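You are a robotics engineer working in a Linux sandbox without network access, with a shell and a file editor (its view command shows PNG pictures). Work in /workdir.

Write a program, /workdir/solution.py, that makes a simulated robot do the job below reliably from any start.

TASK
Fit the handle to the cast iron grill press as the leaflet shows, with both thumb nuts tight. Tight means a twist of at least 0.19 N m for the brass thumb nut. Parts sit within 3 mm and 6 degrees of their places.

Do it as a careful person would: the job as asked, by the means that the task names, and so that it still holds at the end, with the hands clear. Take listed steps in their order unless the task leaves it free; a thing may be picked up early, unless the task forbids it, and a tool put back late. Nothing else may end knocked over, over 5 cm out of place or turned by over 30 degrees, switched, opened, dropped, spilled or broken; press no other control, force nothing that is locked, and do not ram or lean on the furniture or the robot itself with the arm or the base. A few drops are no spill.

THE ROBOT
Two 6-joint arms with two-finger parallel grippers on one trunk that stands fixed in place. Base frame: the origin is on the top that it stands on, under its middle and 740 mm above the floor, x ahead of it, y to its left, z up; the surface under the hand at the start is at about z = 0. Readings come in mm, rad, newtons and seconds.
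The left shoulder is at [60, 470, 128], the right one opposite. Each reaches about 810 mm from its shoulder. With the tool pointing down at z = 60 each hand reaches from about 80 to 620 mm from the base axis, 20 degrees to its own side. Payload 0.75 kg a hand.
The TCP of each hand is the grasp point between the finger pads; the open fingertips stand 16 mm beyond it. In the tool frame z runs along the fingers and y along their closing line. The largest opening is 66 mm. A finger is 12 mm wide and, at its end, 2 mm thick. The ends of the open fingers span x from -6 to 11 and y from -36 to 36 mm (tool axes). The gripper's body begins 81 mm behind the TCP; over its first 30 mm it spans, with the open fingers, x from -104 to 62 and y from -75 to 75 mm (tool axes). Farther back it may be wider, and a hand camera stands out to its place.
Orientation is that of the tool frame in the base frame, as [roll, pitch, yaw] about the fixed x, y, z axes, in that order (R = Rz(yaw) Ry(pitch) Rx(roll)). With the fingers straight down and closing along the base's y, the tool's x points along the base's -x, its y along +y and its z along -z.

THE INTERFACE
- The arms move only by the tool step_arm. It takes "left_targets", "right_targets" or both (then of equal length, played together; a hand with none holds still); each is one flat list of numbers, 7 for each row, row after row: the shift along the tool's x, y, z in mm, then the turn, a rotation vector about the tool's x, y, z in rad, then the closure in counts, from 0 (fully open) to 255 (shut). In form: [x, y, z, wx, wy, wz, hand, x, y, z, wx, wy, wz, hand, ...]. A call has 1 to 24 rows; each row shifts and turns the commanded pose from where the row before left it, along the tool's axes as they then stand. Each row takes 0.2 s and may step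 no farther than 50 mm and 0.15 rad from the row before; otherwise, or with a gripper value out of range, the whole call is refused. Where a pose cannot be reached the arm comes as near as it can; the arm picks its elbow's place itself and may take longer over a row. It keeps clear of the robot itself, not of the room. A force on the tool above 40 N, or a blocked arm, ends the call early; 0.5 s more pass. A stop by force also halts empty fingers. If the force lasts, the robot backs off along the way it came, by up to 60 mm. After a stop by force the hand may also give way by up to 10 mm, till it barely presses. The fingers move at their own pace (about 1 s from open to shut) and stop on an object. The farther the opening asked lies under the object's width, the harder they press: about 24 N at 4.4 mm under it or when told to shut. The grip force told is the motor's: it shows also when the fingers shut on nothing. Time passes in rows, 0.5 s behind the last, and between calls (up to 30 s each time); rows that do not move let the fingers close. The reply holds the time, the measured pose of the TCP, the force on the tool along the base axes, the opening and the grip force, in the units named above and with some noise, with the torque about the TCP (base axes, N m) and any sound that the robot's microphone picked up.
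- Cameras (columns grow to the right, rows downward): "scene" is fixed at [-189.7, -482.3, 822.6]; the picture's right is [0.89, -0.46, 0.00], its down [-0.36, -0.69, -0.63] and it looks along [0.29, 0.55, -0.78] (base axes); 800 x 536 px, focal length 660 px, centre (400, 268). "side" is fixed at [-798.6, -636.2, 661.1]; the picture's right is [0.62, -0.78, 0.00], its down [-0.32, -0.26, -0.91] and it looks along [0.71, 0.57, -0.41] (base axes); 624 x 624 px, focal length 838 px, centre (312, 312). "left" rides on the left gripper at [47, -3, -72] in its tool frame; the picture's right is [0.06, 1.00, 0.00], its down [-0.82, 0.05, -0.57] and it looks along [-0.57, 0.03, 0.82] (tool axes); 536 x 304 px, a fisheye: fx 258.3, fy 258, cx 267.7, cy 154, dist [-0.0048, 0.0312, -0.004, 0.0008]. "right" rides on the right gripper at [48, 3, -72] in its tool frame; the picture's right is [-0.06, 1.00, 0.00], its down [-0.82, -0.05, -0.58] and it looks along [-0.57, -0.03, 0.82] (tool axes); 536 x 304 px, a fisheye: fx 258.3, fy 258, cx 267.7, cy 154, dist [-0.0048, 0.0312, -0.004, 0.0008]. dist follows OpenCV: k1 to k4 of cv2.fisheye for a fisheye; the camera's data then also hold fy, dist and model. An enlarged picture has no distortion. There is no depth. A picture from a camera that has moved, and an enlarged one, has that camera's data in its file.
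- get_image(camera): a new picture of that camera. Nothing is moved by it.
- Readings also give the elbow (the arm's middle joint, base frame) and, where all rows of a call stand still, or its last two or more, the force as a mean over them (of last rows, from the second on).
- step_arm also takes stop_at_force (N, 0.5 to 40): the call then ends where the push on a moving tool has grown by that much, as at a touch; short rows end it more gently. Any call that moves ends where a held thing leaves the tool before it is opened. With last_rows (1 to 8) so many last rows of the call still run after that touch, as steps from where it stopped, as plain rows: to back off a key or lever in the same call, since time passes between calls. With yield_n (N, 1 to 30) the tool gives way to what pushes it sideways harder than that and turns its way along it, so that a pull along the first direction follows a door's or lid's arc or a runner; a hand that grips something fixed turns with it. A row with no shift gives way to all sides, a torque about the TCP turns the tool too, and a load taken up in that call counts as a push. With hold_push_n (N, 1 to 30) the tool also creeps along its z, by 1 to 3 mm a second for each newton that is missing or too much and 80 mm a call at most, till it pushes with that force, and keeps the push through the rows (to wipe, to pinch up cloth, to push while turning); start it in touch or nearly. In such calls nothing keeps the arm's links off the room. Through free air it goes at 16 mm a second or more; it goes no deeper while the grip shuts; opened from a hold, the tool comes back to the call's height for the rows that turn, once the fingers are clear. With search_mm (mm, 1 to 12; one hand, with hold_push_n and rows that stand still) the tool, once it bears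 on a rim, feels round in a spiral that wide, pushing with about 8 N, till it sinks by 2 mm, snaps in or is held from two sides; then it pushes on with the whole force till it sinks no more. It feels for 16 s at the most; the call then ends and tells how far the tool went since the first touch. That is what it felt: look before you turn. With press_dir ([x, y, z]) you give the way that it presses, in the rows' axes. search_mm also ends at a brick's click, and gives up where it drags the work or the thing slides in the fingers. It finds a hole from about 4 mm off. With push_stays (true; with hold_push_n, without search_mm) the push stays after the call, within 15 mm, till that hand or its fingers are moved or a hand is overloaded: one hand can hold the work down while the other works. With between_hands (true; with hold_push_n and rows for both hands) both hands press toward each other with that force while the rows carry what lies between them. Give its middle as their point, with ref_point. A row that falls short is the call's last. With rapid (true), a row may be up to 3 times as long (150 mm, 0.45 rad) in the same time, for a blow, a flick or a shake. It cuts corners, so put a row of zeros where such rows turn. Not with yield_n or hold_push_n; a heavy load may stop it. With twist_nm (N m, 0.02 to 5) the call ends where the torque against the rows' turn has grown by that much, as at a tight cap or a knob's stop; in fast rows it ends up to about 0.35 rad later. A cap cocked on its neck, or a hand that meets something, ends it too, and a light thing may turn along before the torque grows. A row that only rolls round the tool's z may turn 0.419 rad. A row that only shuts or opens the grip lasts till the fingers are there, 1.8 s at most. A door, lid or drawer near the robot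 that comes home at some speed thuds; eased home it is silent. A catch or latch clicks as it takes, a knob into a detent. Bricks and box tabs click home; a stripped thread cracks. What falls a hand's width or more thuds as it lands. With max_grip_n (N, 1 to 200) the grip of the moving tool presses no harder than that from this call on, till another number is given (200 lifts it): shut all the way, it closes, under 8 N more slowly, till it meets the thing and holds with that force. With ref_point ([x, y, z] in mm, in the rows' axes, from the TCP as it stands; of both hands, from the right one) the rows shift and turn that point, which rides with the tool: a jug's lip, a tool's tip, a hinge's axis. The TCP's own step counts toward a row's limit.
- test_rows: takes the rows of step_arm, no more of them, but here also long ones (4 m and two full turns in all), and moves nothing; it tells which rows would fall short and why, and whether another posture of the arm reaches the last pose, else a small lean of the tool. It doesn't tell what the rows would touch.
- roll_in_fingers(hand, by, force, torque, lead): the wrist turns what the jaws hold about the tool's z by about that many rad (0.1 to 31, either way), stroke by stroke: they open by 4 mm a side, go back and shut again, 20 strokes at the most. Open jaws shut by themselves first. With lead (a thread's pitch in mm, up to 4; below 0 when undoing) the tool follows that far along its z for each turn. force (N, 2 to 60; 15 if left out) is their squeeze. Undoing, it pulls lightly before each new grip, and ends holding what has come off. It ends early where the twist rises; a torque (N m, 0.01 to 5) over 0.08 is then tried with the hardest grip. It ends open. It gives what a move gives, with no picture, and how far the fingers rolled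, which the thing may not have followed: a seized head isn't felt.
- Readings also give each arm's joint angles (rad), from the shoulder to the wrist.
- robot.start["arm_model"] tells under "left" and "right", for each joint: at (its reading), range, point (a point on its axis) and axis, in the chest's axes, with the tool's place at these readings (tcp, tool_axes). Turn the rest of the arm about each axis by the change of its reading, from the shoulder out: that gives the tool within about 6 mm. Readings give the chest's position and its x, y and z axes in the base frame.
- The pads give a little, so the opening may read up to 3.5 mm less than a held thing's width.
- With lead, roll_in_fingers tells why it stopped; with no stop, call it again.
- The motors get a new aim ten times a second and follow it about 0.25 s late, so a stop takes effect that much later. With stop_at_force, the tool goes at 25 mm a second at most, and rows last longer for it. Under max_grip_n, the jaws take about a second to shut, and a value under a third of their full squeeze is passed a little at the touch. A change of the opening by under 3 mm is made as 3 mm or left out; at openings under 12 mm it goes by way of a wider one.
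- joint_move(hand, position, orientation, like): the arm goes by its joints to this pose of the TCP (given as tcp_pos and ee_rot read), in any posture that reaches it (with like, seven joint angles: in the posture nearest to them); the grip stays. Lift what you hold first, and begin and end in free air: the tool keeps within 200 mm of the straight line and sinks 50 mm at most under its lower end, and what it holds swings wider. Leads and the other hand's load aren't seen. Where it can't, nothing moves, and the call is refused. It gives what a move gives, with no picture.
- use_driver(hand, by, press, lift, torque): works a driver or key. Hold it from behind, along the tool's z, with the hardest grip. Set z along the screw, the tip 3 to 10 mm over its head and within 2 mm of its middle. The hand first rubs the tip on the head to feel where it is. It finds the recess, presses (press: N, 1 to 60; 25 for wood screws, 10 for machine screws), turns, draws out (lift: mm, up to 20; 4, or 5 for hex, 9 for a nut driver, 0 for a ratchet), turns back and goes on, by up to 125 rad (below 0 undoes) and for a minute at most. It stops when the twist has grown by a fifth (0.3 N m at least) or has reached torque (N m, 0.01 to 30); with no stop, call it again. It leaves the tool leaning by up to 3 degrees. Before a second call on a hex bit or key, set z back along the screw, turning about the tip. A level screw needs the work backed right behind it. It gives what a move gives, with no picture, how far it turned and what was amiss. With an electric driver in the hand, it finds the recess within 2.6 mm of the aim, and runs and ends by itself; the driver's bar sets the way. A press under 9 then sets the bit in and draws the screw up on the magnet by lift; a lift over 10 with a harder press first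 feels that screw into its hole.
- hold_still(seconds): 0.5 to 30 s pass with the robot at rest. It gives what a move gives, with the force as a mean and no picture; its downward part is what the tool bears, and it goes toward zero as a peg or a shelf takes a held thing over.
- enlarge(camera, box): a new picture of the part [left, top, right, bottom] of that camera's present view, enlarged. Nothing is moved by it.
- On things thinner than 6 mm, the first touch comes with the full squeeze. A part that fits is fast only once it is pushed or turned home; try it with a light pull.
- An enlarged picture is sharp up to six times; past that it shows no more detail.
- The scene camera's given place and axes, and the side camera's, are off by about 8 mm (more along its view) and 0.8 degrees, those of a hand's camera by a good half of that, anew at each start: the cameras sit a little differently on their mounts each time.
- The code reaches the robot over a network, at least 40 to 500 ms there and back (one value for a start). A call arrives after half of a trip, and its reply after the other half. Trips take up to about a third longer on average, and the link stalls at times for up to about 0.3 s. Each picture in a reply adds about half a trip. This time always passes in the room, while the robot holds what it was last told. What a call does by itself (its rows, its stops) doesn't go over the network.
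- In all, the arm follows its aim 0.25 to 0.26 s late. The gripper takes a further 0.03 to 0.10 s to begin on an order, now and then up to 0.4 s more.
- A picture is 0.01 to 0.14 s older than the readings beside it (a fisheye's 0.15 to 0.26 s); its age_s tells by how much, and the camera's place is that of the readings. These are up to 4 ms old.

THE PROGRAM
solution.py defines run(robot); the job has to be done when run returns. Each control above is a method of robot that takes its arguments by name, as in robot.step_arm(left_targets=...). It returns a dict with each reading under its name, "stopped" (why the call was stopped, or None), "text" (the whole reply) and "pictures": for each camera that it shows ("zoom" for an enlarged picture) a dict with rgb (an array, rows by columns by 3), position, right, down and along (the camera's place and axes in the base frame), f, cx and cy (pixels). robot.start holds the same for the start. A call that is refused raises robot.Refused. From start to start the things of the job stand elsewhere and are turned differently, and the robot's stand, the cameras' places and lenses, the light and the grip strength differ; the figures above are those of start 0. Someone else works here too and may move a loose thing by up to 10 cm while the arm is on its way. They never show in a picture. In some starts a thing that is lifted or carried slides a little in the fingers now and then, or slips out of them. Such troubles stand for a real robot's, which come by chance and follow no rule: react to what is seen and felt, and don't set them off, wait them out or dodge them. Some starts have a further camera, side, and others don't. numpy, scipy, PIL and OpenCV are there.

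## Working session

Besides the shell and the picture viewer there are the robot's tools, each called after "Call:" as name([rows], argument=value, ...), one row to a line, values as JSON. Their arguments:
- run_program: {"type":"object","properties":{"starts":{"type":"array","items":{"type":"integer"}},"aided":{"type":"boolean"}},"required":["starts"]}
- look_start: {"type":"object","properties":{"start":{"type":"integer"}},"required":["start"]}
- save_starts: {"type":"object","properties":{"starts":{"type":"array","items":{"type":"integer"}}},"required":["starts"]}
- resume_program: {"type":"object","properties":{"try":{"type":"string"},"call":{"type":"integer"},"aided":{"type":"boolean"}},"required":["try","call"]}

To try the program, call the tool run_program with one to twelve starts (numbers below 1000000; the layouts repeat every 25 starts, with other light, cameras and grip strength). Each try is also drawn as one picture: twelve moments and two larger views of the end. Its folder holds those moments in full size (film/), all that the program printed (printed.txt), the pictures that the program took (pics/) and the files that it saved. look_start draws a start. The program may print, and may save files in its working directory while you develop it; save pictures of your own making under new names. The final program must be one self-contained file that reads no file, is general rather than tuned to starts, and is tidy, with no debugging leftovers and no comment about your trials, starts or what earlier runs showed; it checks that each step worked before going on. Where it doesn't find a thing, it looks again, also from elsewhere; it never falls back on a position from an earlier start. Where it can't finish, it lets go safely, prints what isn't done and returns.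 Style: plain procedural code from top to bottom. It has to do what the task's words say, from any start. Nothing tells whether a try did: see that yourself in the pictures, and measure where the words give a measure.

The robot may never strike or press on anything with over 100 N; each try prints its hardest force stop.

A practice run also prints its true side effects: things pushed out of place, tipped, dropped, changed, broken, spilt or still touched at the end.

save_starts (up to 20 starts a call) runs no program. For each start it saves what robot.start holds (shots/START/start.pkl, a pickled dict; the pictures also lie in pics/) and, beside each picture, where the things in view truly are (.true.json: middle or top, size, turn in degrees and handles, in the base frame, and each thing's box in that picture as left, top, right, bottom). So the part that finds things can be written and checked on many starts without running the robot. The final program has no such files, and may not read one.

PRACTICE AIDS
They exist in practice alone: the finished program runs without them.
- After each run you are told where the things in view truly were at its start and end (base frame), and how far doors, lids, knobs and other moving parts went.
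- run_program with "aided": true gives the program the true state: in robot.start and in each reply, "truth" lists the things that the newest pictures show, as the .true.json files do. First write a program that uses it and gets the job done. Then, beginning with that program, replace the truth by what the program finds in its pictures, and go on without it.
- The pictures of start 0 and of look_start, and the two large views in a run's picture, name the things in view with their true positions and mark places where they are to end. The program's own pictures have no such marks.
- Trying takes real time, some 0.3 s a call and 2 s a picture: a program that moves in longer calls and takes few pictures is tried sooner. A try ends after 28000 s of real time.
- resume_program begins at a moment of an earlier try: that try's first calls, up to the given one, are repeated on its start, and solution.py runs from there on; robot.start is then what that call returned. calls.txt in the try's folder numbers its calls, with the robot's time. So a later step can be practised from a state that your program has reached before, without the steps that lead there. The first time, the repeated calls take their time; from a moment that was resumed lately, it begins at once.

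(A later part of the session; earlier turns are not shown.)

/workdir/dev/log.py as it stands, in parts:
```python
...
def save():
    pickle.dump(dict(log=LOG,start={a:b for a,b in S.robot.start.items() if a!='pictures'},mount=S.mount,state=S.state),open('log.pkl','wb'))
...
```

Call:
run_program(starts=[801,802,804,806,807,809,811,812,814,815,817,818])

```text
start 801: the program ran to its end; ended at 728 s after 406 calls; force stops 0; side effects: none; picture: runs/031_start801/film.png
truly, at the start (base frame, mm): grill press plate middle [193.0, -34.0, 44.0], turned -93.0 degrees; wooden press handle middle [128.0, 215.0, 15.0], turned 169.0 degrees; steel standoff middle [127.0, 126.0, 22.0], turned 118.0 degrees; steel standoff middle [230.0, 111.0, 18.0], turned -17.0 degrees; brass thumb nut middle [77.0, -226.0, 12.0], turned -66.0 degrees; brass thumb nut middle [122.0, -273.0, 12.0], turned 89.0 degrees; grill press leaflet middle [381.0, 2.0, 133.0], turned -87.0 degrees; press nut tray middle [135.0, -265.0, 7.0], turned -90.0 degrees; press handle tray middle [135.0, 185.0, 7.0], turned -90.0 degrees
truly, at the end (base frame, mm): grill press plate middle [191.0, -36.0, 44.0], turned -93.0 degrees; wooden press handle middle [191.0, -36.0, 63.0], turned -92.0 degrees; steel standoff middle [194.0, 12.0, 34.0], turned 130.0 degrees; steel standoff middle [189.0, -84.0, 34.0], turned -123.0 degrees; brass thumb nut middle [194.0, 12.0, 81.0], turned -149.0 degrees; brass thumb nut middle [189.0, -84.0, 81.0], turned 6.0 degrees; press nut tray middle [135.0, -265.0, 7.0], turned -90.0 degrees; press handle tray middle [135.0, 185.0, 7.0], turned -90.0 degrees
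The handle is fitted and both nuts are tight.

start 802: the program ran to its end; ended at 813 s after 491 calls; force stops 0; side effects: none; picture: runs/031_start802/film.png
truly, at the start (base frame, mm): grill press plate middle [137.0, -47.0, 44.0], turned -89.0 degrees; wooden press handle middle [164.0, 180.0, 15.0], turned -94.0 degrees; steel standoff middle [107.0, 267.0, 22.0], turned -154.0 degrees; steel standoff middle [101.0, 207.0, 22.0], turned 24.0 degrees; brass thumb nut middle [79.0, -230.0, 12.0], turned -72.0 degrees; brass thumb nut middle [126.0, -262.0, 12.0], turned -109.0 degrees; grill press leaflet middle [377.0, -12.0, 133.0], turned -95.0 degrees; press handle tray middle [129.0, 182.0, 7.0], turned -94.0 degrees; press nut tray middle [135.0, -265.0, 7.0], turned -90.0 degrees
truly, at the end (base frame, mm): grill press plate middle [170.0, -42.0, 44.0], turned -104.0 degrees; wooden press handle middle [169.0, -41.0, 63.0], turned -104.0 degrees; steel standoff middle [158.0, -89.0, 34.0], turned -92.0 degrees; steel standoff middle [182.0, 5.0, 34.0], turned -3.0 degrees; brass thumb nut middle [158.0, -89.0, 81.0], turned -104.0 degrees; brass thumb nut middle [181.0, 4.0, 81.0], turned -127.0 degrees; press nut tray middle [135.0, -265.0, 7.0], turned -90.0 degrees; press handle tray middle [129.0, 182.0, 7.0], turned -94.0 degrees
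The handle is fitted and both nuts are tight.

start 804: the program ran to its end; ended at 970 s after 507 calls; force stops 0; side effects: none; picture: runs/031_start804/film.png
truly, at the start (base frame, mm): grill press plate middle [118.0, -16.0, 44.0], turned -91.0 degrees; wooden press handle middle [103.0, 227.0, 15.0], turned -90.0 degrees; steel standoff middle [163.0, 210.0, 18.0], turned -28.0 degrees; steel standoff middle [-3.0, 155.0, 22.0], turned 148.0 degrees; brass thumb nut middle [145.0, -178.0, 12.0], turned -25.0 degrees; brass thumb nut middle [147.0, -223.0, 12.0], turned 41.0 degrees; grill press leaflet middle [332.0, -6.0, 133.0], turned -94.0 degrees; press nut tray middle [85.0, -215.0, 7.0], turned -90.0 degrees; press handle tray middle [68.0, 227.0, 7.0], turned -90.0 degrees
truly, at the end (base frame, mm): grill press plate middle [164.0, -15.0, 44.0], turned -89.0 degrees; wooden press handle middle [163.0, -15.0, 63.0], turned -90.0 degrees; steel standoff middle [163.0, 33.0, 34.0], turned -24.0 degrees; steel standoff middle [164.0, -63.0, 34.0], turned 131.0 degrees; brass thumb nut middle [163.0, 33.0, 81.0], turned -103.0 degrees; brass thumb nut middle [164.0, -63.0, 81.0], turned 37.0 degrees; press handle tray middle [68.0, 227.0, 7.0], turned -90.0 degrees; press nut tray middle [85.0, -215.0, 7.0], turned -90.0 degrees
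The handle is fitted and both nuts are tight.

start 806: the program ran to its end; ended at 821 s after 469 calls; force stops 0; side effects: none; picture: runs/031_start806/film.png
truly, at the start (base frame, mm): grill press plate middle [131.0, -61.0, 44.0], turned -84.0 degrees; wooden press handle middle [178.0, 204.0, 15.0], turned -91.0 degrees; steel standoff middle [131.0, 285.0, 22.0], turned 114.0 degrees; steel standoff middle [163.0, 81.0, 18.0], turned -33.0 degrees; brass thumb nut middle [169.0, -287.0, 12.0], turned -150.0 degrees; brass thumb nut middle [174.0, -216.0, 12.0], turned 128.0 degrees; grill press leaflet middle [352.0, -103.0, 133.0], turned -93.0 degrees; press nut tray middle [129.0, -268.0, 7.0], turned -87.0 degrees; press handle tray middle [143.0, 204.0, 7.0], turned -91.0 degrees
truly, at the end (base frame, mm): grill press plate middle [171.0, -68.0, 44.0], turned -105.0 degrees; wooden press handle middle [172.0, -68.0, 63.0], turned -105.0 degrees; steel standoff middle [184.0, -21.0, 34.0], turned 112.0 degrees; steel standoff middle [159.0, -114.0, 34.0], turned -16.0 degrees; brass thumb nut middle [184.0, -21.0, 81.0], turned 85.0 degrees; brass thumb nut middle [159.0, -114.0, 81.0], turned 32.0 degrees; press nut tray middle [129.0, -268.0, 7.0], turned -87.0 degrees; press handle tray middle [143.0, 204.0, 7.0], turned -91.0 degrees; grill press leaflet middle [352.0, -103.0, 133.0], turned -93.0 degrees
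The handle is fitted and both nuts are tight.

start 807: the program ran to its end; ended at 759 s after 446 calls; force stops 0; side effects: none; picture: runs/031_start807/film.png
truly, at the start (base frame, mm): grill press plate middle [165.0, -45.0, 44.0], turned -65.0 degrees; wooden press handle middle [186.0, 182.0, 15.0], turned -88.0 degrees; steel standoff middle [55.0, 191.0, 18.0], turned -90.0 degrees; steel standoff middle [96.0, 289.0, 18.0], turned 116.0 degrees; brass thumb nut middle [183.0, -205.0, 12.0], turned -20.0 degrees; brass thumb nut middle [67.0, -298.0, 12.0], turned -29.0 degrees; grill press leaflet middle [390.0, -113.0, 133.0], turned -94.0 degrees; press handle tray middle [151.0, 181.0, 7.0], turned -88.0 degrees; press nut tray middle [130.0, -258.0, 7.0], turned -98.0 degrees
truly, at the end (base frame, mm): grill press plate middle [184.0, -45.0, 44.0], turned -68.0 degrees; wooden press handle middle [184.0, -46.0, 63.0], turned -68.0 degrees; steel standoff middle [202.0, -90.0, 34.0], turned 8.0 degrees; steel standoff middle [166.0, -1.0, 34.0], turned -160.0 degrees; brass thumb nut middle [202.0, -90.0, 81.0], turned -107.0 degrees; brass thumb nut middle [166.0, -1.0, 81.0], turned -132.0 degrees; press nut tray middle [130.0, -258.0, 7.0], turned -98.0 degrees; press handle tray middle [151.0, 181.0, 7.0], turned -88.0 degrees; grill press leaflet middle [390.0, -113.0, 133.0], turned -94.0 degrees
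The handle is fitted and both nuts are tight.

start 809: the program ran to its end; ended at 766 s after 457 calls; force stops 0; side effects: none; picture: runs/031_start809/film.png
truly, at the start (base frame, mm): grill press plate middle [167.0, -32.0, 44.0], turned -95.0 degrees; wooden press handle middle [170.0, 185.0, 15.0], turned -90.0 degrees; steel standoff middle [63.0, 289.0, 18.0], turned 165.0 degrees; steel standoff middle [107.0, 265.0, 22.0], turned -106.0 degrees; brass thumb nut middle [157.0, -213.0, 12.0], turned -133.0 degrees; brass thumb nut middle [147.0, -263.0, 12.0], turned -89.0 degrees; grill press leaflet middle [383.0, -172.0, 133.0], turned -85.0 degrees; press handle tray middle [135.0, 185.0, 7.0], turned -90.0 degrees; press nut tray middle [142.0, -269.0, 7.0], turned -88.0 degrees
truly, at the end (base frame, mm): grill press plate middle [178.0, -40.0, 44.0], turned -102.0 degrees; wooden press handle middle [178.0, -40.0, 63.0], turned 78.0 degrees; steel standoff middle [168.0, -87.0, 34.0], turned -131.0 degrees; steel standoff middle [188.0, 7.0, 34.0], turned -104.0 degrees; brass thumb nut middle [189.0, 7.0, 81.0], turned 48.0 degrees; brass thumb nut middle [168.0, -87.0, 81.0], turned -167.0 degrees; press nut tray middle [142.0, -269.0, 7.0], turned -88.0 degrees; grill press leaflet middle [383.0, -172.0, 133.0], turned -85.0 degrees; press handle tray middle [135.0, 184.0, 7.0], turned -90.0 degrees
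The handle is fitted and both nuts are tight.

start 811: the program ran to its end; ended at 934 s after 592 calls; force stops 0; side effects: none; picture: runs/031_start811/film.png
truly, at the start (base frame, mm): grill press plate middle [138.0, -72.0, 44.0], turned -97.0 degrees; wooden press handle middle [159.0, 187.0, 15.0], turned -82.0 degrees; steel standoff middle [93.0, 262.0, 22.0], turned 44.0 degrees; steel standoff middle [96.0, 105.0, 22.0], turned 128.0 degrees; brass thumb nut middle [114.0, -314.0, 12.0], turned 174.0 degrees; brass thumb nut middle [178.0, -293.0, 12.0], turned 108.0 degrees; grill press leaflet middle [374.0, -52.0, 133.0], turned -85.0 degrees; press nut tray middle [135.0, -265.0, 7.0], turned -90.0 degrees
truly, at the end (base frame, mm): grill press plate middle [172.0, -40.0, 44.0], turned -108.0 degrees; wooden press handle middle [173.0, -40.0, 63.0], turned 72.0 degrees; steel standoff middle [187.0, 6.0, 34.0], turned 99.0 degrees; steel standoff middle [157.0, -85.0, 34.0], turned -175.0 degrees; brass thumb nut middle [187.0, 6.0, 81.0], turned 15.0 degrees; brass thumb nut middle [158.0, -85.0, 81.0], turned 81.0 degrees; press nut tray middle [135.0, -265.0, 7.0], turned -90.0 degrees; press handle tray middle [125.0, 183.0, 7.0], turned -82.0 degrees; grill press leaflet middle [374.0, -52.0, 133.0], turned -85.0 degrees
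The handle is fitted and both nuts are tight.

start 812: the program ran to its end; ended at 678 s after 417 calls; force stops 0; side effects: none; picture: runs/031_start812/film.png
truly, at the start (base frame, mm): grill press plate middle [208.0, -57.0, 44.0], turned -71.0 degrees; wooden press handle middle [206.0, 188.0, 15.0], turned -86.0 degrees; steel standoff middle [278.0, 163.0, 18.0], turned 174.0 degrees; steel standoff middle [143.0, 100.0, 22.0], turned -176.0 degrees; brass thumb nut middle [204.0, -217.0, 12.0], turned -179.0 degrees; brass thumb nut middle [127.0, -264.0, 12.0], turned -128.0 degrees; grill press leaflet middle [439.0, -43.0, 133.0], turned -89.0 degrees; press nut tray middle [182.0, -268.0, 7.0], turned -95.0 degrees; press handle tray middle [171.0, 185.0, 7.0], turned -86.0 degrees
truly, at the end (base frame, mm): grill press plate middle [208.0, -56.0, 44.0], turned -72.0 degrees; wooden press handle middle [207.0, -55.0, 63.0], turned -72.0 degrees; steel standoff middle [193.0, -10.0, 34.0], turned 178.0 degrees; steel standoff middle [223.0, -101.0, 34.0], turned -87.0 degrees; brass thumb nut middle [193.0, -10.0, 81.0], turned 86.0 degrees; brass thumb nut middle [223.0, -101.0, 81.0], turned 156.0 degrees; press nut tray middle [182.0, -268.0, 7.0], turned -95.0 degrees; press handle tray middle [171.0, 185.0, 7.0], turned -86.0 degrees
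The handle is fitted and both nuts are tight.

start 814: the program ran to its end; ended at 1055 s after 664 calls; force stops 0; side effects: none; picture: runs/031_start814/film.png
truly, at the start (base frame, mm): grill press plate middle [175.0, -40.0, 44.0], turned -119.0 degrees; wooden press handle middle [126.0, 250.0, 15.0], turned -2.0 degrees; steel standoff middle [50.0, 206.0, 22.0], turned -155.0 degrees; steel standoff middle [96.0, 205.0, 22.0], turned 113.0 degrees; brass thumb nut middle [164.0, -213.0, 12.0], turned 37.0 degrees; brass thumb nut middle [197.0, -298.0, 12.0], turned -46.0 degrees; grill press leaflet middle [391.0, -37.0, 133.0], turned -91.0 degrees; press nut tray middle [132.0, -267.0, 7.0], turned -89.0 degrees; press handle tray middle [125.0, 209.0, 7.0], turned -95.0 degrees
truly, at the end (base frame, mm): grill press plate middle [181.0, -45.0, 44.0], turned -116.0 degrees; wooden press handle middle [181.0, -44.0, 63.0], turned 64.0 degrees; steel standoff middle [202.0, -1.0, 34.0], turned -106.0 degrees; steel standoff middle [160.0, -88.0, 34.0], turned -169.0 degrees; brass thumb nut middle [202.0, -1.0, 81.0], turned 74.0 degrees; brass thumb nut middle [160.0, -88.0, 81.0], turned -128.0 degrees; press nut tray middle [132.0, -267.0, 7.0], turned -89.0 degrees; press handle tray middle [125.0, 209.0, 7.0], turned -95.0 degrees; grill press leaflet middle [391.0, -37.0, 133.0], turned -91.0 degrees
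The handle is fitted and both nuts are tight.

start 815: the program ran to its end; ended at 1298 s after 699 calls; force stops 0; side effects: none; picture: runs/031_start815/film.png
truly, at the start (base frame, mm): grill press plate middle [140.0, -68.0, 44.0], turned -80.0 degrees; wooden press handle middle [165.0, 163.0, 15.0], turned 100.0 degrees; steel standoff middle [77.0, 187.0, 22.0], turned 42.0 degrees; steel standoff middle [40.0, 126.0, 18.0], turned -104.0 degrees; brass thumb nut middle [117.0, -210.0, 12.0], turned 22.0 degrees; brass thumb nut middle [166.0, -283.0, 12.0], turned -57.0 degrees; grill press leaflet middle [376.0, 12.0, 133.0], turned -89.0 degrees; press handle tray middle [137.0, 181.0, 7.0], turned -90.0 degrees; press nut tray middle [129.0, -269.0, 7.0], turned -87.0 degrees
truly, at the end (base frame, mm): grill press plate middle [188.0, -77.0, 44.0], turned -109.0 degrees; wooden press handle middle [188.0, -76.0, 63.0], turned -109.0 degrees; steel standoff middle [172.0, -122.0, 34.0], turned 111.0 degrees; steel standoff middle [203.0, -32.0, 34.0], turned -82.0 degrees; brass thumb nut middle [172.0, -122.0, 81.0], turned -56.0 degrees; brass thumb nut middle [204.0, -31.0, 81.0], turned -172.0 degrees; press nut tray middle [130.0, -269.0, 7.0], turned -87.0 degrees; press handle tray middle [138.0, 181.0, 7.0], turned -90.0 degrees
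Stopped because a nut has rolled out of the fingers. Not done: tighten the second nut

start 817: the program ran to its end; ended at 689 s after 418 calls; force stops 0; side effects: none; picture: runs/031_start817/film.png
truly, at the start (base frame, mm): grill press plate middle [263.0, -32.0, 44.0], turned 91.0 degrees; wooden press handle middle [302.0, 168.0, 15.0], turned -92.0 degrees; steel standoff middle [185.0, 103.0, 22.0], turned -46.0 degrees; steel standoff middle [206.0, 229.0, 22.0], turned 56.0 degrees; brass thumb nut middle [302.0, -219.0, 12.0], turned -136.0 degrees; brass thumb nut middle [250.0, -249.0, 12.0], turned -100.0 degrees; grill press leaflet middle [479.0, -163.0, 133.0], turned -100.0 degrees; press handle tray middle [238.0, 186.0, 7.0], turned -90.0 degrees; press nut tray middle [235.0, -265.0, 7.0], turned -90.0 degrees
truly, at the end (base frame, mm): grill press plate middle [262.0, -33.0, 44.0], turned 91.0 degrees; wooden press handle middle [262.0, -32.0, 63.0], turned -89.0 degrees; steel standoff middle [261.0, 15.0, 34.0], turned -45.0 degrees; steel standoff middle [263.0, -81.0, 34.0], turned 26.0 degrees; brass thumb nut middle [261.0, 15.0, 81.0], turned -139.0 degrees; brass thumb nut middle [263.0, -81.0, 81.0], turned -164.0 degrees; press nut tray middle [235.0, -265.0, 7.0], turned -90.0 degrees; press handle tray middle [238.0, 186.0, 7.0], turned -90.0 degrees; grill press leaflet middle [479.0, -163.0, 133.0], turned -100.0 degrees
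The handle is fitted and both nuts are tight.

start 818: the program ran to its end; ended at 850 s after 528 calls; force stops 0; side effects: none; picture: runs/031_start818/film.png
truly, at the start (base frame, mm): grill press plate middle [147.0, -53.0, 44.0], turned -113.0 degrees; wooden press handle middle [170.0, 185.0, 15.0], turned -90.0 degrees; steel standoff middle [120.0, 111.0, 22.0], turned -61.0 degrees; steel standoff middle [69.0, 269.0, 22.0], turned -100.0 degrees; brass thumb nut middle [165.0, -308.0, 12.0], turned 28.0 degrees; brass thumb nut middle [135.0, -231.0, 12.0], turned -137.0 degrees; press nut tray middle [155.0, -254.0, 7.0], turned -90.0 degrees; grill press leaflet middle [391.0, -105.0, 133.0], turned -84.0 degrees
truly, at the end (base frame, mm): grill press plate middle [176.0, -52.0, 44.0], turned -104.0 degrees; wooden press handle middle [175.0, -51.0, 63.0], turned 76.0 degrees; steel standoff middle [188.0, -5.0, 34.0], turned -46.0 degrees; steel standoff middle [164.0, -98.0, 34.0], turned -28.0 degrees; brass thumb nut middle [164.0, -99.0, 81.0], turned 85.0 degrees; brass thumb nut middle [187.0, -5.0, 81.0], turned 121.0 degrees; press nut tray middle [155.0, -254.0, 7.0], turned -90.0 degrees; press handle tray middle [135.0, 185.0, 7.0], turned -90.0 degrees; grill press leaflet middle [391.0, -105.0, 133.0], turned -84.0 degrees
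The handle is fitted and both nuts are tight.
```

```bash
cd /workdir; ls runs/031_start815 | head; ls runs/031_start815/pics | wc -l; wc runs/031_start815/calls.txt; sed -n 330,705p runs/031_start815/calls.txt | cut -c1-200 | head -120
```

```text
calls.txt
film
film.png
pics
printed.txt
solution.py
330
  699  2796 14782 runs/031_start815/calls.txt
330 693.9 s enlarge
331 696.2 s step_arm
332 696.4 s enlarge
333 698.0 s step_arm
334 699.2 s step_arm
335 701.3 s step_arm
336 701.5 s enlarge
337 701.9 s enlarge
338 703.5 s step_arm
339 704.4 s joint_move
340 706.4 s step_arm
341 706.5 s get_image
342 708.1 s step_arm
343 708.4 s enlarge
344 710.9 s step_arm
345 713.0 s step_arm
346 715.8 s step_arm
347 716.0 s enlarge
348 717.5 s step_arm
349 721.8 s step_arm
350 722.9 s step_arm
351 726.5 s step_arm
352 726.6 s enlarge
353 728.2 s step_arm
354 733.1 s step_arm
355 734.6 s step_arm
356 738.3 s step_arm
357 738.5 s enlarge
358 739.9 s step_arm
359 744.4 s step_arm
360 745.6 s step_arm
361 749.1 s step_arm
362 749.5 s enlarge
363 751.1 s step_arm
364 752.4 s step_arm
365 757.2 s step_arm
366 758.3 s step_arm
367 761.8 s step_arm
368 762.0 s enlarge
369 762.4 s enlarge
370 763.7 s step_arm
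371 768.8 s step_arm
372 770.0 s step_arm
373 773.5 s step_arm
374 773.7 s enlarge
375 774.0 s enlarge
376 775.6 s step_arm
377 777.0 s step_arm
378 778.1 s step_arm
379 786.9 s step_arm
380 788.0 s step_arm
381 791.6 s step_arm
382 791.8 s enlarge
383 793.4 s step_arm
384 794.8 s step_arm
385 796.1 s step_arm
386 797.4 s step_arm
387 806.7 s step_arm
388 807.9 s step_arm
389 808.8 s joint_move
390 810.5 s step_arm
391 810.7 s enlarge
392 812.3 s step_arm
393 813.7 s step_arm
394 815.0 s step_arm
395 816.2 s step_arm
396 820.7 s step_arm
397 821.9 s step_arm
398 824.2 s step_arm
399 825.5 s step_arm
400 826.5 s joint_move
401 829.9 s step_arm
402 830.8 s joint_move
403 835.4 s step_arm
404 835.6 s get_image
405 836.0 s get_image
406 837.5 s step_arm
407 837.8 s enlarge
408 840.2 s step_arm
409 841.5 s step_arm
410 843.6 s step_arm
411 845.4 s step_arm
412 845.6 s enlarge
413 847.0 s step_arm
414 850.5 s step_arm
415 851.6 s step_arm
416 855.2 s step_arm
417 855.4 s enlarge
418 856.7 s step_arm
419 861.8 s step_arm
420 863.0 s step_arm
421 866.6 s step_arm
422 866.8 s enlarge
423 867.2 s enlarge
424 868.7 s step_arm
425 870.2 s step_arm
426 871.3 s step_arm
427 874.8 s step_arm
428 876.0 s step_arm
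429 879.5 s step_arm
430 879.7 s enlarge
431 880.1 s enlarge
432 881.6 s step_arm
433 883.0 s step_arm
434 884.3 s step_arm
435 885.6 s step_arm
436 886.8 s step_arm
437 890.3 s step_arm
438 891.4 s step_arm
439 894.9 s step_arm
440 895.2 s enlarge
441 896.8 s step_arm
442 898.0 s step_arm
443 901.6 s step_arm
444 902.7 s step_arm
445 906.3 s step_arm
446 906.5 s enlarge
447 908.0 s step_arm
448 909.4 s step_arm
449 910.7 s step_arm
```

View /workdir/runs/031_start815/film.png

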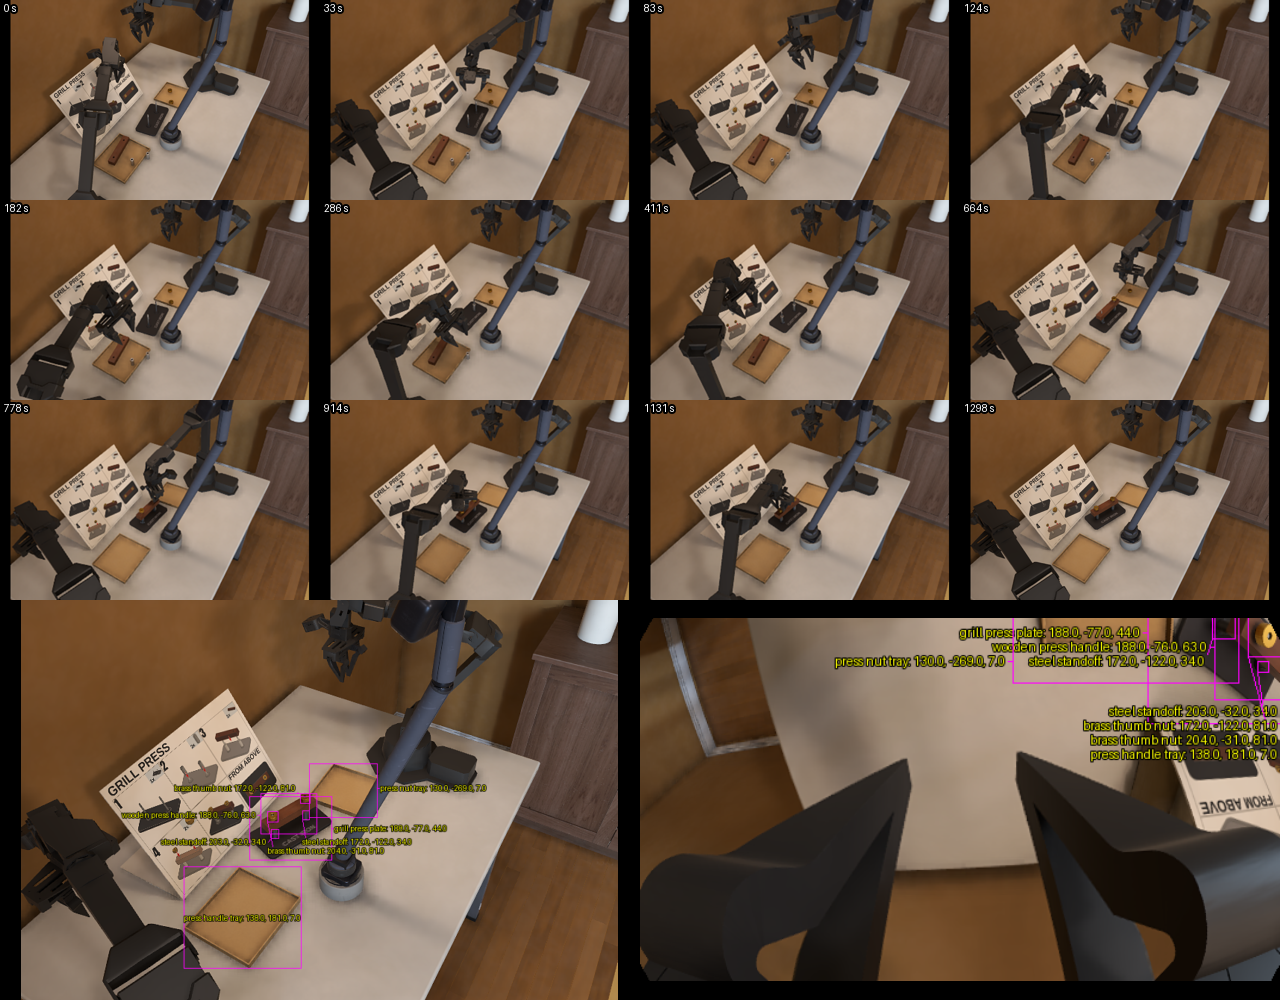

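```bash
cd /workdir; sed -n 449,700p runs/031_start815/calls.txt | awk '{printf "%s:%s(%.1f) ", $1, substr($4,1,4), $2-p; p=$2; if ($4=="get_image") printf "\n"}'; echo; ls runs/031_start815/pics | tail -130 | grep png | tr '\n' ' '; cat dev/log.py; cat dev/e13.py
```

```text
449:step(910.7) 450:step(3.6) 451:step(1.2) 452:step(3.5) 453:enla(0.2) 454:step(1.7) 455:step(1.1) 456:step(8.5) 457:step(1.2) 458:join(0.9) 459:step(2.7) 460:enla(0.2) 461:step(1.7) 462:step(1.2) 463:step(4.9) 464:step(1.2) 465:step(1.2) 466:enla(0.2) 467:step(1.6) 468:step(4.9) 469:step(1.3) 470:step(1.2) 471:enla(0.3) 472:step(1.6) 473:step(1.3) 474:step(1.4) 475:step(1.4) 476:step(1.1) 477:step(4.5) 478:step(1.1) 479:step(1.2) 480:enla(0.2) 481:step(1.7) 482:step(1.3) 483:step(1.3) 484:step(1.4) 485:step(1.1) 486:step(5.1) 487:step(1.1) 488:step(1.1) 489:enla(0.3) 490:step(1.6) 491:step(1.1) 492:step(4.5) 493:step(1.2) 494:step(1.1) 495:enla(0.3) 496:step(1.5) 497:step(1.2) 498:step(4.5) 499:step(1.1) 500:step(2.3) 501:step(1.4) 502:join(0.9) 503:step(1.8) 504:get_(0.3) 
505:step(1.6) 506:enla(0.2) 507:step(2.4) 508:step(2.2) 509:step(1.6) 510:enla(0.3) 511:step(1.6) 512:step(1.4) 513:step(1.3) 514:step(1.2) 515:step(1.5) 516:step(1.1) 517:join(1.0) 518:step(1.1) 519:enla(0.2) 520:step(1.7) 521:step(1.1) 522:step(4.1) 523:step(1.2) 524:step(1.3) 525:enla(0.2) 526:step(1.6) 527:step(1.4) 528:step(1.1) 529:step(4.5) 530:step(1.1) 531:step(1.2) 532:enla(0.2) 533:step(1.4) 534:step(4.9) 535:step(1.3) 536:step(1.1) 537:enla(0.2) 538:step(1.6) 539:step(1.3) 540:step(1.4) 541:step(1.1) 542:step(3.8) 543:step(1.1) 544:step(1.1) 545:enla(0.2) 546:step(1.4) 547:step(4.5) 548:step(1.2) 549:step(1.1) 550:enla(0.3) 551:step(1.3) 552:step(3.7) 553:step(1.2) 554:step(2.4) 555:step(1.3) 556:join(1.0) 557:step(1.5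) 558:get_(0.3) 
559:step(1.6) 560:enla(0.2) 561:step(2.4) 562:step(2.2) 563:step(1.5) 564:enla(0.3) 565:step(1.5) 566:step(1.1) 567:step(3.7) 568:step(1.2) 569:step(2.3) 570:step(1.7) 571:join(1.0) 572:step(1.6) 573:get_(0.2) 
574:join(1.4) 575:step(2.4) 576:get_(0.2) 
577:get_(0.3) 
578:join(2.5) 579:step(2.4) 580:get_(0.2) 
581:step(1.6) 582:enla(0.2) 583:step(2.4) 584:step(1.4) 585:step(2.2) 586:step(1.6) 587:enla(0.2) 588:enla(0.4) 589:step(1.6) 590:step(1.2) 591:step(3.0) 592:step(1.1) 593:step(2.5) 594:step(1.6) 595:join(0.9) 596:step(1.4) 597:get_(0.3) 
598:step(1.6) 599:enla(0.3) 600:step(2.4) 601:step(1.3) 602:step(2.2) 603:step(1.5) 604:enla(0.3) 605:step(1.8) 606:step(1.4) 607:step(1.4) 608:step(1.3) 609:step(1.4) 610:step(1.2) 611:step(1.1) 612:join(1.0) 613:step(1.4) 614:enla(0.2) 615:step(1.6) 616:step(1.4) 617:step(1.3) 618:step(1.3) 619:step(1.1) 620:step(5.4) 621:step(1.2) 622:step(1.3) 623:enla(0.2) 624:step(1.6) 625:step(1.2) 626:step(4.9) 627:step(1.1) 628:step(1.1) 629:enla(0.2) 630:step(1.7) 631:step(1.2) 632:step(4.6) 633:step(1.1) 634:step(2.5) 635:step(1.3) 636:join(0.9) 637:step(1.6) 638:get_(0.2) 
639:step(1.6) 640:enla(0.2) 641:step(2.4) 642:step(1.4) 643:step(2.1) 644:step(1.5) 645:enla(0.3) 646:step(1.6) 647:step(1.2) 648:step(1.1) 649:step(1.2) 650:join(0.9) 651:step(1.3) 652:enla(0.3) 653:step(1.6) 654:step(1.4) 655:step(1.3) 656:step(1.2) 657:step(5.1) 658:step(1.2) 659:step(2.3) 660:step(1.4) 661:join(0.9) 662:step(1.6) 663:get_(0.3) 
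664:step(1.6) 665:enla(0.2) 666:step(2.5) 667:step(1.9) 668:step(1.6) 669:enla(0.2) 670:step(1.6) 671:step(1.3) 672:step(2.5) 673:step(1.2) 674:step(2.4) 675:step(1.3) 676:join(0.9) 677:step(2.3) 678:get_(0.2) 
679:step(1.5) 680:enla(0.3) 681:step(2.4) 682:step(2.2) 683:step(1.6) 684:enla(0.3) 685:step(1.6) 686:step(1.3) 687:step(1.2) 688:step(1.2) 689:step(1.2) 690:join(0.9) 691:step(1.3) 692:enla(0.3) 693:step(1.6) 694:step(1.1) 695:step(4.9) 696:step(1.2) 697:step(2.4) 698:join(1.1) 699:step(4.4) 
391_zoom.png 395_zoom.png 400_zoom.png 406_zoom.png 411_zoom.png 417_zoom.png 418_zoom.png 423_zoom.png 424_zoom.png 432_zoom.png 441_zoom.png 455_left.png 456_left.png 458_zoom.png 463_zoom.png 468_zoom.png 474_zoom.png 475_zoom.png 482_zoom.png 483_zoom.png 492_zoom.png 498_zoom.png 506_zoom.png 513_zoom.png 519_zoom.png 524_zoom.png 534_zoom.png 543_zoom.png 549_zoom.png 558_left.png 560_zoom.png 564_zoom.png 574_zoom.png 580_zoom.png 587_zoom.png 592_zoom.png 600_zoom.png 606_zoom.png 614_left.png 616_zoom.png 620_zoom.png 629_left.png 632_left.png 633_left.png 636_left.png 638_zoom.png 644_zoom.png 645_zoom.png 654_left.png 656_zoom.png 661_zoom.png 671_zoom.png 680_zoom.png 687_zoom.png 696_left.png 698_zoom.png 703_zoom.png 710_zoom.png 721_left.png 723_zoom.png 727_zoom.png 737_left.png 739_zoom.png 743_zoom.png 751_zoom.png 

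# ---------------------------------------------------------------- development only
import pickle, time
np.set_printoptions(precision=2,suppress=True,linewidth=170)
ODD=set(); LOG=[]; NOTES=open('notes.txt','w')
def note(*a): print('[%d %.0fs]'%(len(LOG),getattr(S,'reply',{}).get('time_s',0)),*a,file=NOTES,flush=True)
import faulthandler
WATCH=open('watchdog.txt','w')
_call=call
T0=time.time(); LIMIT=6000
faulthandler.dump_traceback_later(200,exit=True,file=WATCH)
def call(name,**k):
    if time.time()-T0>LIMIT or len(LOG)>2500:
        save(); raise SystemError('watchdog: too long')
    faulthandler.dump_traceback_later(300,exit=True,file=WATCH)
    r=_call(name,**k)
    LOG.append(dict(n=len(LOG)+1,name=name,args=k,cmd={h:S.command[h].copy() for h in HANDS},state=S.state.copy(),r={a:b for a,b in r.items() if a!='pictures'},last={a:b for a,b in S.reply.items() if a not in('pictures','truth')}))
    if 'truth' in r:
        S.truth=r['truth']
        for t in r['truth']:
            if 'tray' not in t['name'] and 'leaflet' not in t['name'] and -30<t['foot_top_z'][0]<30 and (t['tilt']>3 or t['foot_top_z'][0] not in(0,4,16)) and not S.held:
                key=(t['name'],tuple(t['centre']),t['tilt'])
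                if key not in ODD: ODD.add(key); note('   TRUTH',t['name'],t['centre'],'yaw',t['yaw'],'tilt',t['tilt'],t['foot_top_z'])
    extra=[l for l in r['text'].split('\n') if l and not l.startswith(('time_s','left_','right_','chest')) and 'joints allow' not in l and l!='taken' and 'times; it has' not in l and name!='test_rows']
    if (extra or r['stopped']) and 'torque grew' not in r['text']: note('   <%s>'%name,extra,r['stopped'])
    return r
def save():
    pickle.dump(dict(log=LOG,start={a:b for a,b in S.robot.start.items() if a!='pictures'},mount=S.mount,state=S.state),open('log.pkl','wb'))
def truth(name,things=None):
    return [t for t in (things or S.robot.start['truth']) if name in t['name'] and 'tray' not in t['name']]
import copyreg
copyreg.pickle(Shape,lambda s:(slice,(tuple(s),)))
def unslice(v):
    if isinstance(v,slice) and isinstance(v.stop,tuple): return ([s for s in (STANDOFF,HANDLE,NUT) if tuple(s)==v.stop]+[Shape(*v.stop)])[0]
    if isinstance(v,(list,tuple)) and not isinstance(v,Shape): return type(v)(map(unslice,v))
    if isinstance(v,dict): return {k:unslice(x) for k,x in v.items()}
    if isinstance(v,SimpleNamespace): return SimpleNamespace(**unslice(vars(v)))
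    return v
def checkpoint(name):
    note('CHECKPOINT',name,'call',len(LOG)+N0[0])
    pickle.dump({k:v for k,v in vars(S).items() if k not in('robot','reply')}|dict(n=len(LOG)+N0[0]),open('ck_%s.pkl'%name,'wb'))
N0=[0]
def restore(robot):
    import base64,zlib; S.reply=robot.start
    d=unslice(pickle.loads(zlib.decompress(base64.b64decode(CK)))); N0[0]=d.pop('n')
    vars(S).update(dict(retreat=None,drops=[],checked=[],just_dropped=False)|d); S.robot=robot; S.joints={}; take_readings(robot.start)
_persist=persist; _begin=begin; ALL=list(STEPS)
def persist(step,*a):
    import traceback
    try: _persist(step,*a)
    except Unfinished: raise
    except Exception:
        note(traceback.format_exc()); save(); raise
    for k,s in enumerate(ALL):
        if s[1] is step and s[2:]==a: S.next=k+1; checkpoint('prep reach s1 s2 h n1 n2 t1 t2'.split()[k])
    if step is park: save()
def begin(robot):
    if 'arm_model' in robot.start and robot.start['time_s']<1: return _begin(robot)
    restore(robot); del STEPS[:S.next]
```

```bash
cd /workdir; cat dev/mont.py; cat dev/tw.py; python3 - <<'E'
from PIL import Image, ImageDraw
import glob
fs=sorted(glob.glob('runs/031_start815/pics/*_zoom.png'))
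fs=[f for f in fs if int(f.split('/')[-1][:3])>=490]
W=Image.new('RGB',(8*200,4*200))
for i,f in enumerate(fs[:32]):
    im=Image.open(f).convert('RGB').resize((200,200)); ImageDraw.Draw(im).text((2,2),f.split('/')[-1][:3],fill='yellow'); W.paste(im,(i%8*200,i//8*200))
W.save('/tmp/m815.png'); print(len(fs))
E
```

```text
import sys,glob
from PIL import Image,ImageDraw
def mont(files,cols=3,scale=1,out='/tmp/a.png'):
    ims=[Image.open(f).convert('RGB') if isinstance(f,str) else Image.fromarray(f) for f in files]
    w=int(max(i.size[0] for i in ims)*scale);h=int(max(i.size[1] for i in ims)*scale)
    W=Image.new('RGB',(w*min(cols,len(ims)),h*((len(ims)+cols-1)//cols)))
    for k,i in enumerate(ims):
        i=i.resize((int(i.size[0]*scale),int(i.size[1]*scale)),Image.LANCZOS)
        if isinstance(files[k],str): ImageDraw.Draw(i).text((3,3),files[k].split('/')[-1],fill=(0,255,0))
        W.paste(i,((k%cols)*w,(k//cols)*h))
    W.save(out)
if __name__=='__main__':
    mont(sys.argv[3:],int(sys.argv[1]),float(sys.argv[2]))
import pickle,numpy as np,glob,re,sys
for d in sorted(sum((glob.glob(f'/workdir/runs/{r}_start*') for r in sys.argv[1:]),[])):
    try: L=pickle.load(open(d+'/log.pkl','rb'))['log']
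    except Exception: continue
    out=[]; g=0
    for e in L:
        a,r=e['args'],e['r']
        if 'twist_nm' in a:
            h='left' if 'left_targets' in a else 'right'; rows=np.reshape(a[h+'_targets'],(-1,7)); m=re.search(r'row (\d+)',r['stopped'] or ''); g=r[h+'_grasp_force']
            gap=r[h+'_finger_gap']; t=r[h+'_torque'][2]
            if a['twist_nm']<0.19: out.append((f'C{m[1]}/{len(rows)}' if m else f'{t:.2f}'[1:] if t>0 else f'{t:.2f}')+(f'(gap{gap})' if gap<21.5 else ''))
            else: out.append((f'T{m[1]}\n       ' if m else f'[{t:.2f}]')+(f'(gap{gap})' if gap<21.5 else ''))
    print(d[-12:],h,g,'\n       ',' '.join(out).rstrip())
35
```

View /tmp/m815.png

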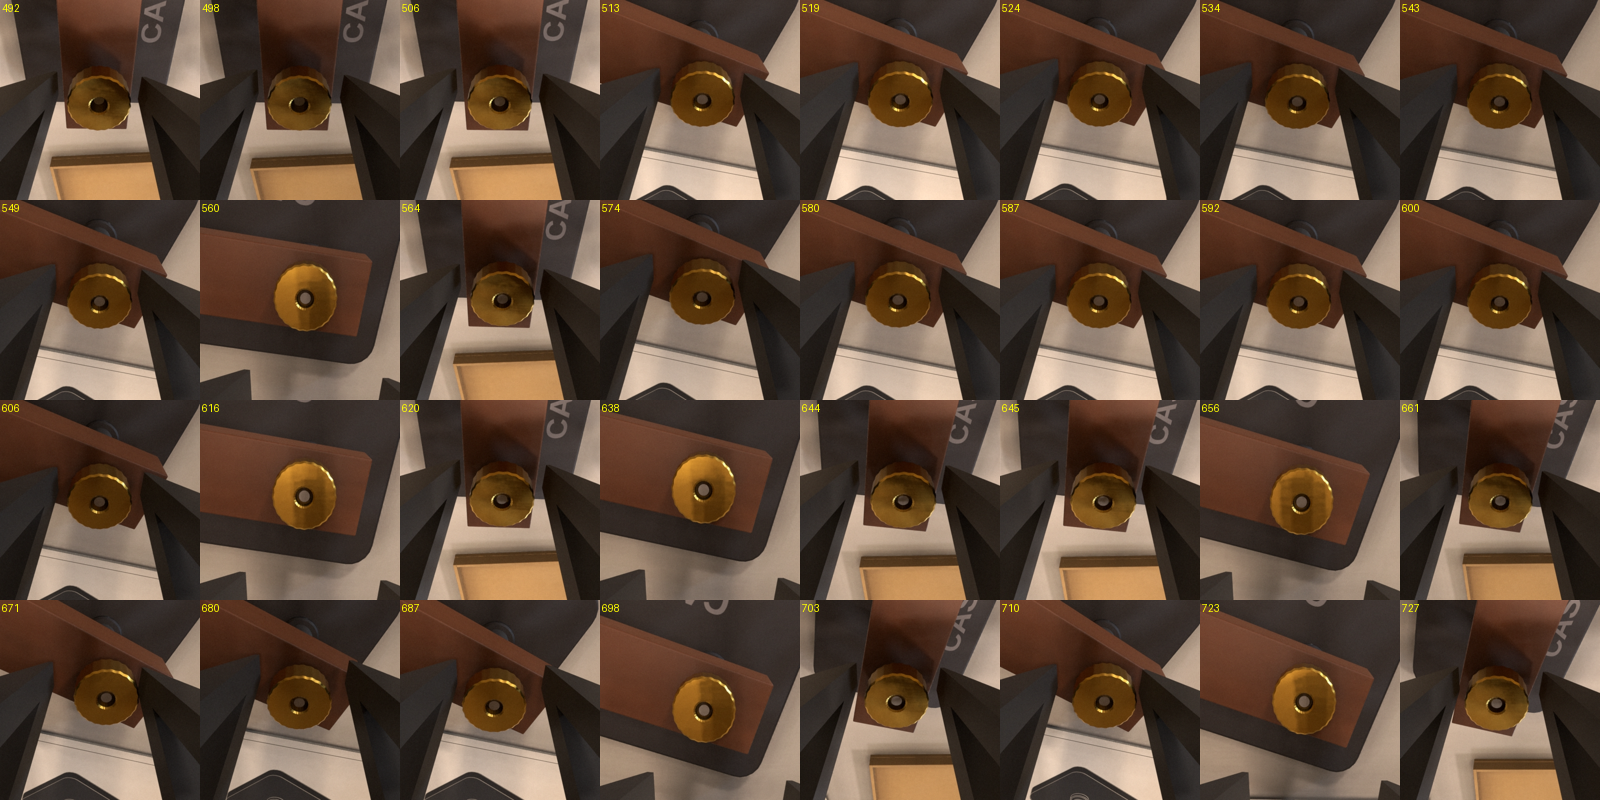

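```bash
cd /workdir; cp solution.py /tmp/clean_031.py; dev/mk.sh dev/e13.py; wc -l dev/e13.py; grep -n "note(" src/70_job.py | cut -c1-200; sed -n '/^def nut_grip/,/^# -.*the job/p' src/70_job.py | head -5; ls src; grep -n "def screw_down" src/*
```

```text
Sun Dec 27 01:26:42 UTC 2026
13 dev/e13.py
24:        note("settled", pose_error(hand, tool(STUD_TOP + 4), part.pose[:3, 3]) * [1, 1, 1, 57, 57, 57])
30:    note("entered", error * [1, 1, 1, 57, 57, 57], S.reply[hand + "_force"])
39:    note("over", round(way.room, 1), round(way.merit, 1), np.degrees(yaw_and_lean(way.tool)) if way.room > -99 else "")
53:            note("lowered", pose_error(hand, tool(z), part.pose[:3, 3]) * [1, 1, 1, 57, 57, 57], S.reply[hand + "_force"])
65:    note("   on", shape.name, fit.x[:3] + UP * z, round(fit.share, 2), fit.count)
108:    note("  took", pose_error(hand, tool, NUT_PADS) * [1, 1, 1, 57, 57, 57], finger_gap(hand))
144:    note("screw", hand, stud, np.degrees(yaw_and_lean(tool)))
163:            note("TIGHT", torque)
192:            note("MISHAP", mishap)
def nut_grip(hand, centre, yaw):
    """The tool's pose round a nut with this middle, from straight above or as nearly so as the arm can."""
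    pads, R = np.r_[centre[:2], max(centre[2] + 7, NUT_SEAT + 8)], pointing(yaw)
    tool = pose(pads - R @ NUT_PADS, R)
    return tipped(hand, tool, pads, np.array([0, 1, 0]), 9) @ tool
00_head.py
10_geometry.py
20_arm.py
30_pictures.py
40_table.py
50_parts.py
60_plate.py
70_job.py
src/70_job.py:131:def screw_down(stud):
```

Call:
run_program(starts=[815], aided=true)

```text
start 815: the program ran to its end; ended at 1242 s after 744 calls; force stops 0; side effects: none; picture: runs/032_start815/film.png
truly, at the start (base frame, mm): grill press plate middle [140.0, -68.0, 44.0], turned -80.0 degrees; wooden press handle middle [165.0, 163.0, 15.0], turned 100.0 degrees; steel standoff middle [77.0, 187.0, 22.0], turned 42.0 degrees; steel standoff middle [40.0, 126.0, 18.0], turned -104.0 degrees; brass thumb nut middle [117.0, -210.0, 12.0], turned 22.0 degrees; brass thumb nut middle [166.0, -283.0, 12.0], turned -57.0 degrees; grill press leaflet middle [376.0, 12.0, 133.0], turned -89.0 degrees; press handle tray middle [137.0, 181.0, 7.0], turned -90.0 degrees; press nut tray middle [129.0, -269.0, 7.0], turned -87.0 degrees
truly, at the end (base frame, mm): grill press plate middle [184.0, -90.0, 44.0], turned -107.0 degrees; wooden press handle middle [185.0, -90.0, 63.0], turned -107.0 degrees; steel standoff middle [170.0, -136.0, 34.0], turned 112.0 degrees; steel standoff middle [198.0, -44.0, 34.0], turned -63.0 degrees; brass thumb nut middle [170.0, -136.0, 81.0], turned -34.0 degrees; brass thumb nut middle [198.0, -44.0, 81.0], turned -102.0 degrees; press nut tray middle [129.0, -271.0, 7.0], turned -88.0 degrees; press handle tray middle [137.0, 181.0, 7.0], turned -90.0 degrees
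The handle is fitted and both nuts are tight.
```

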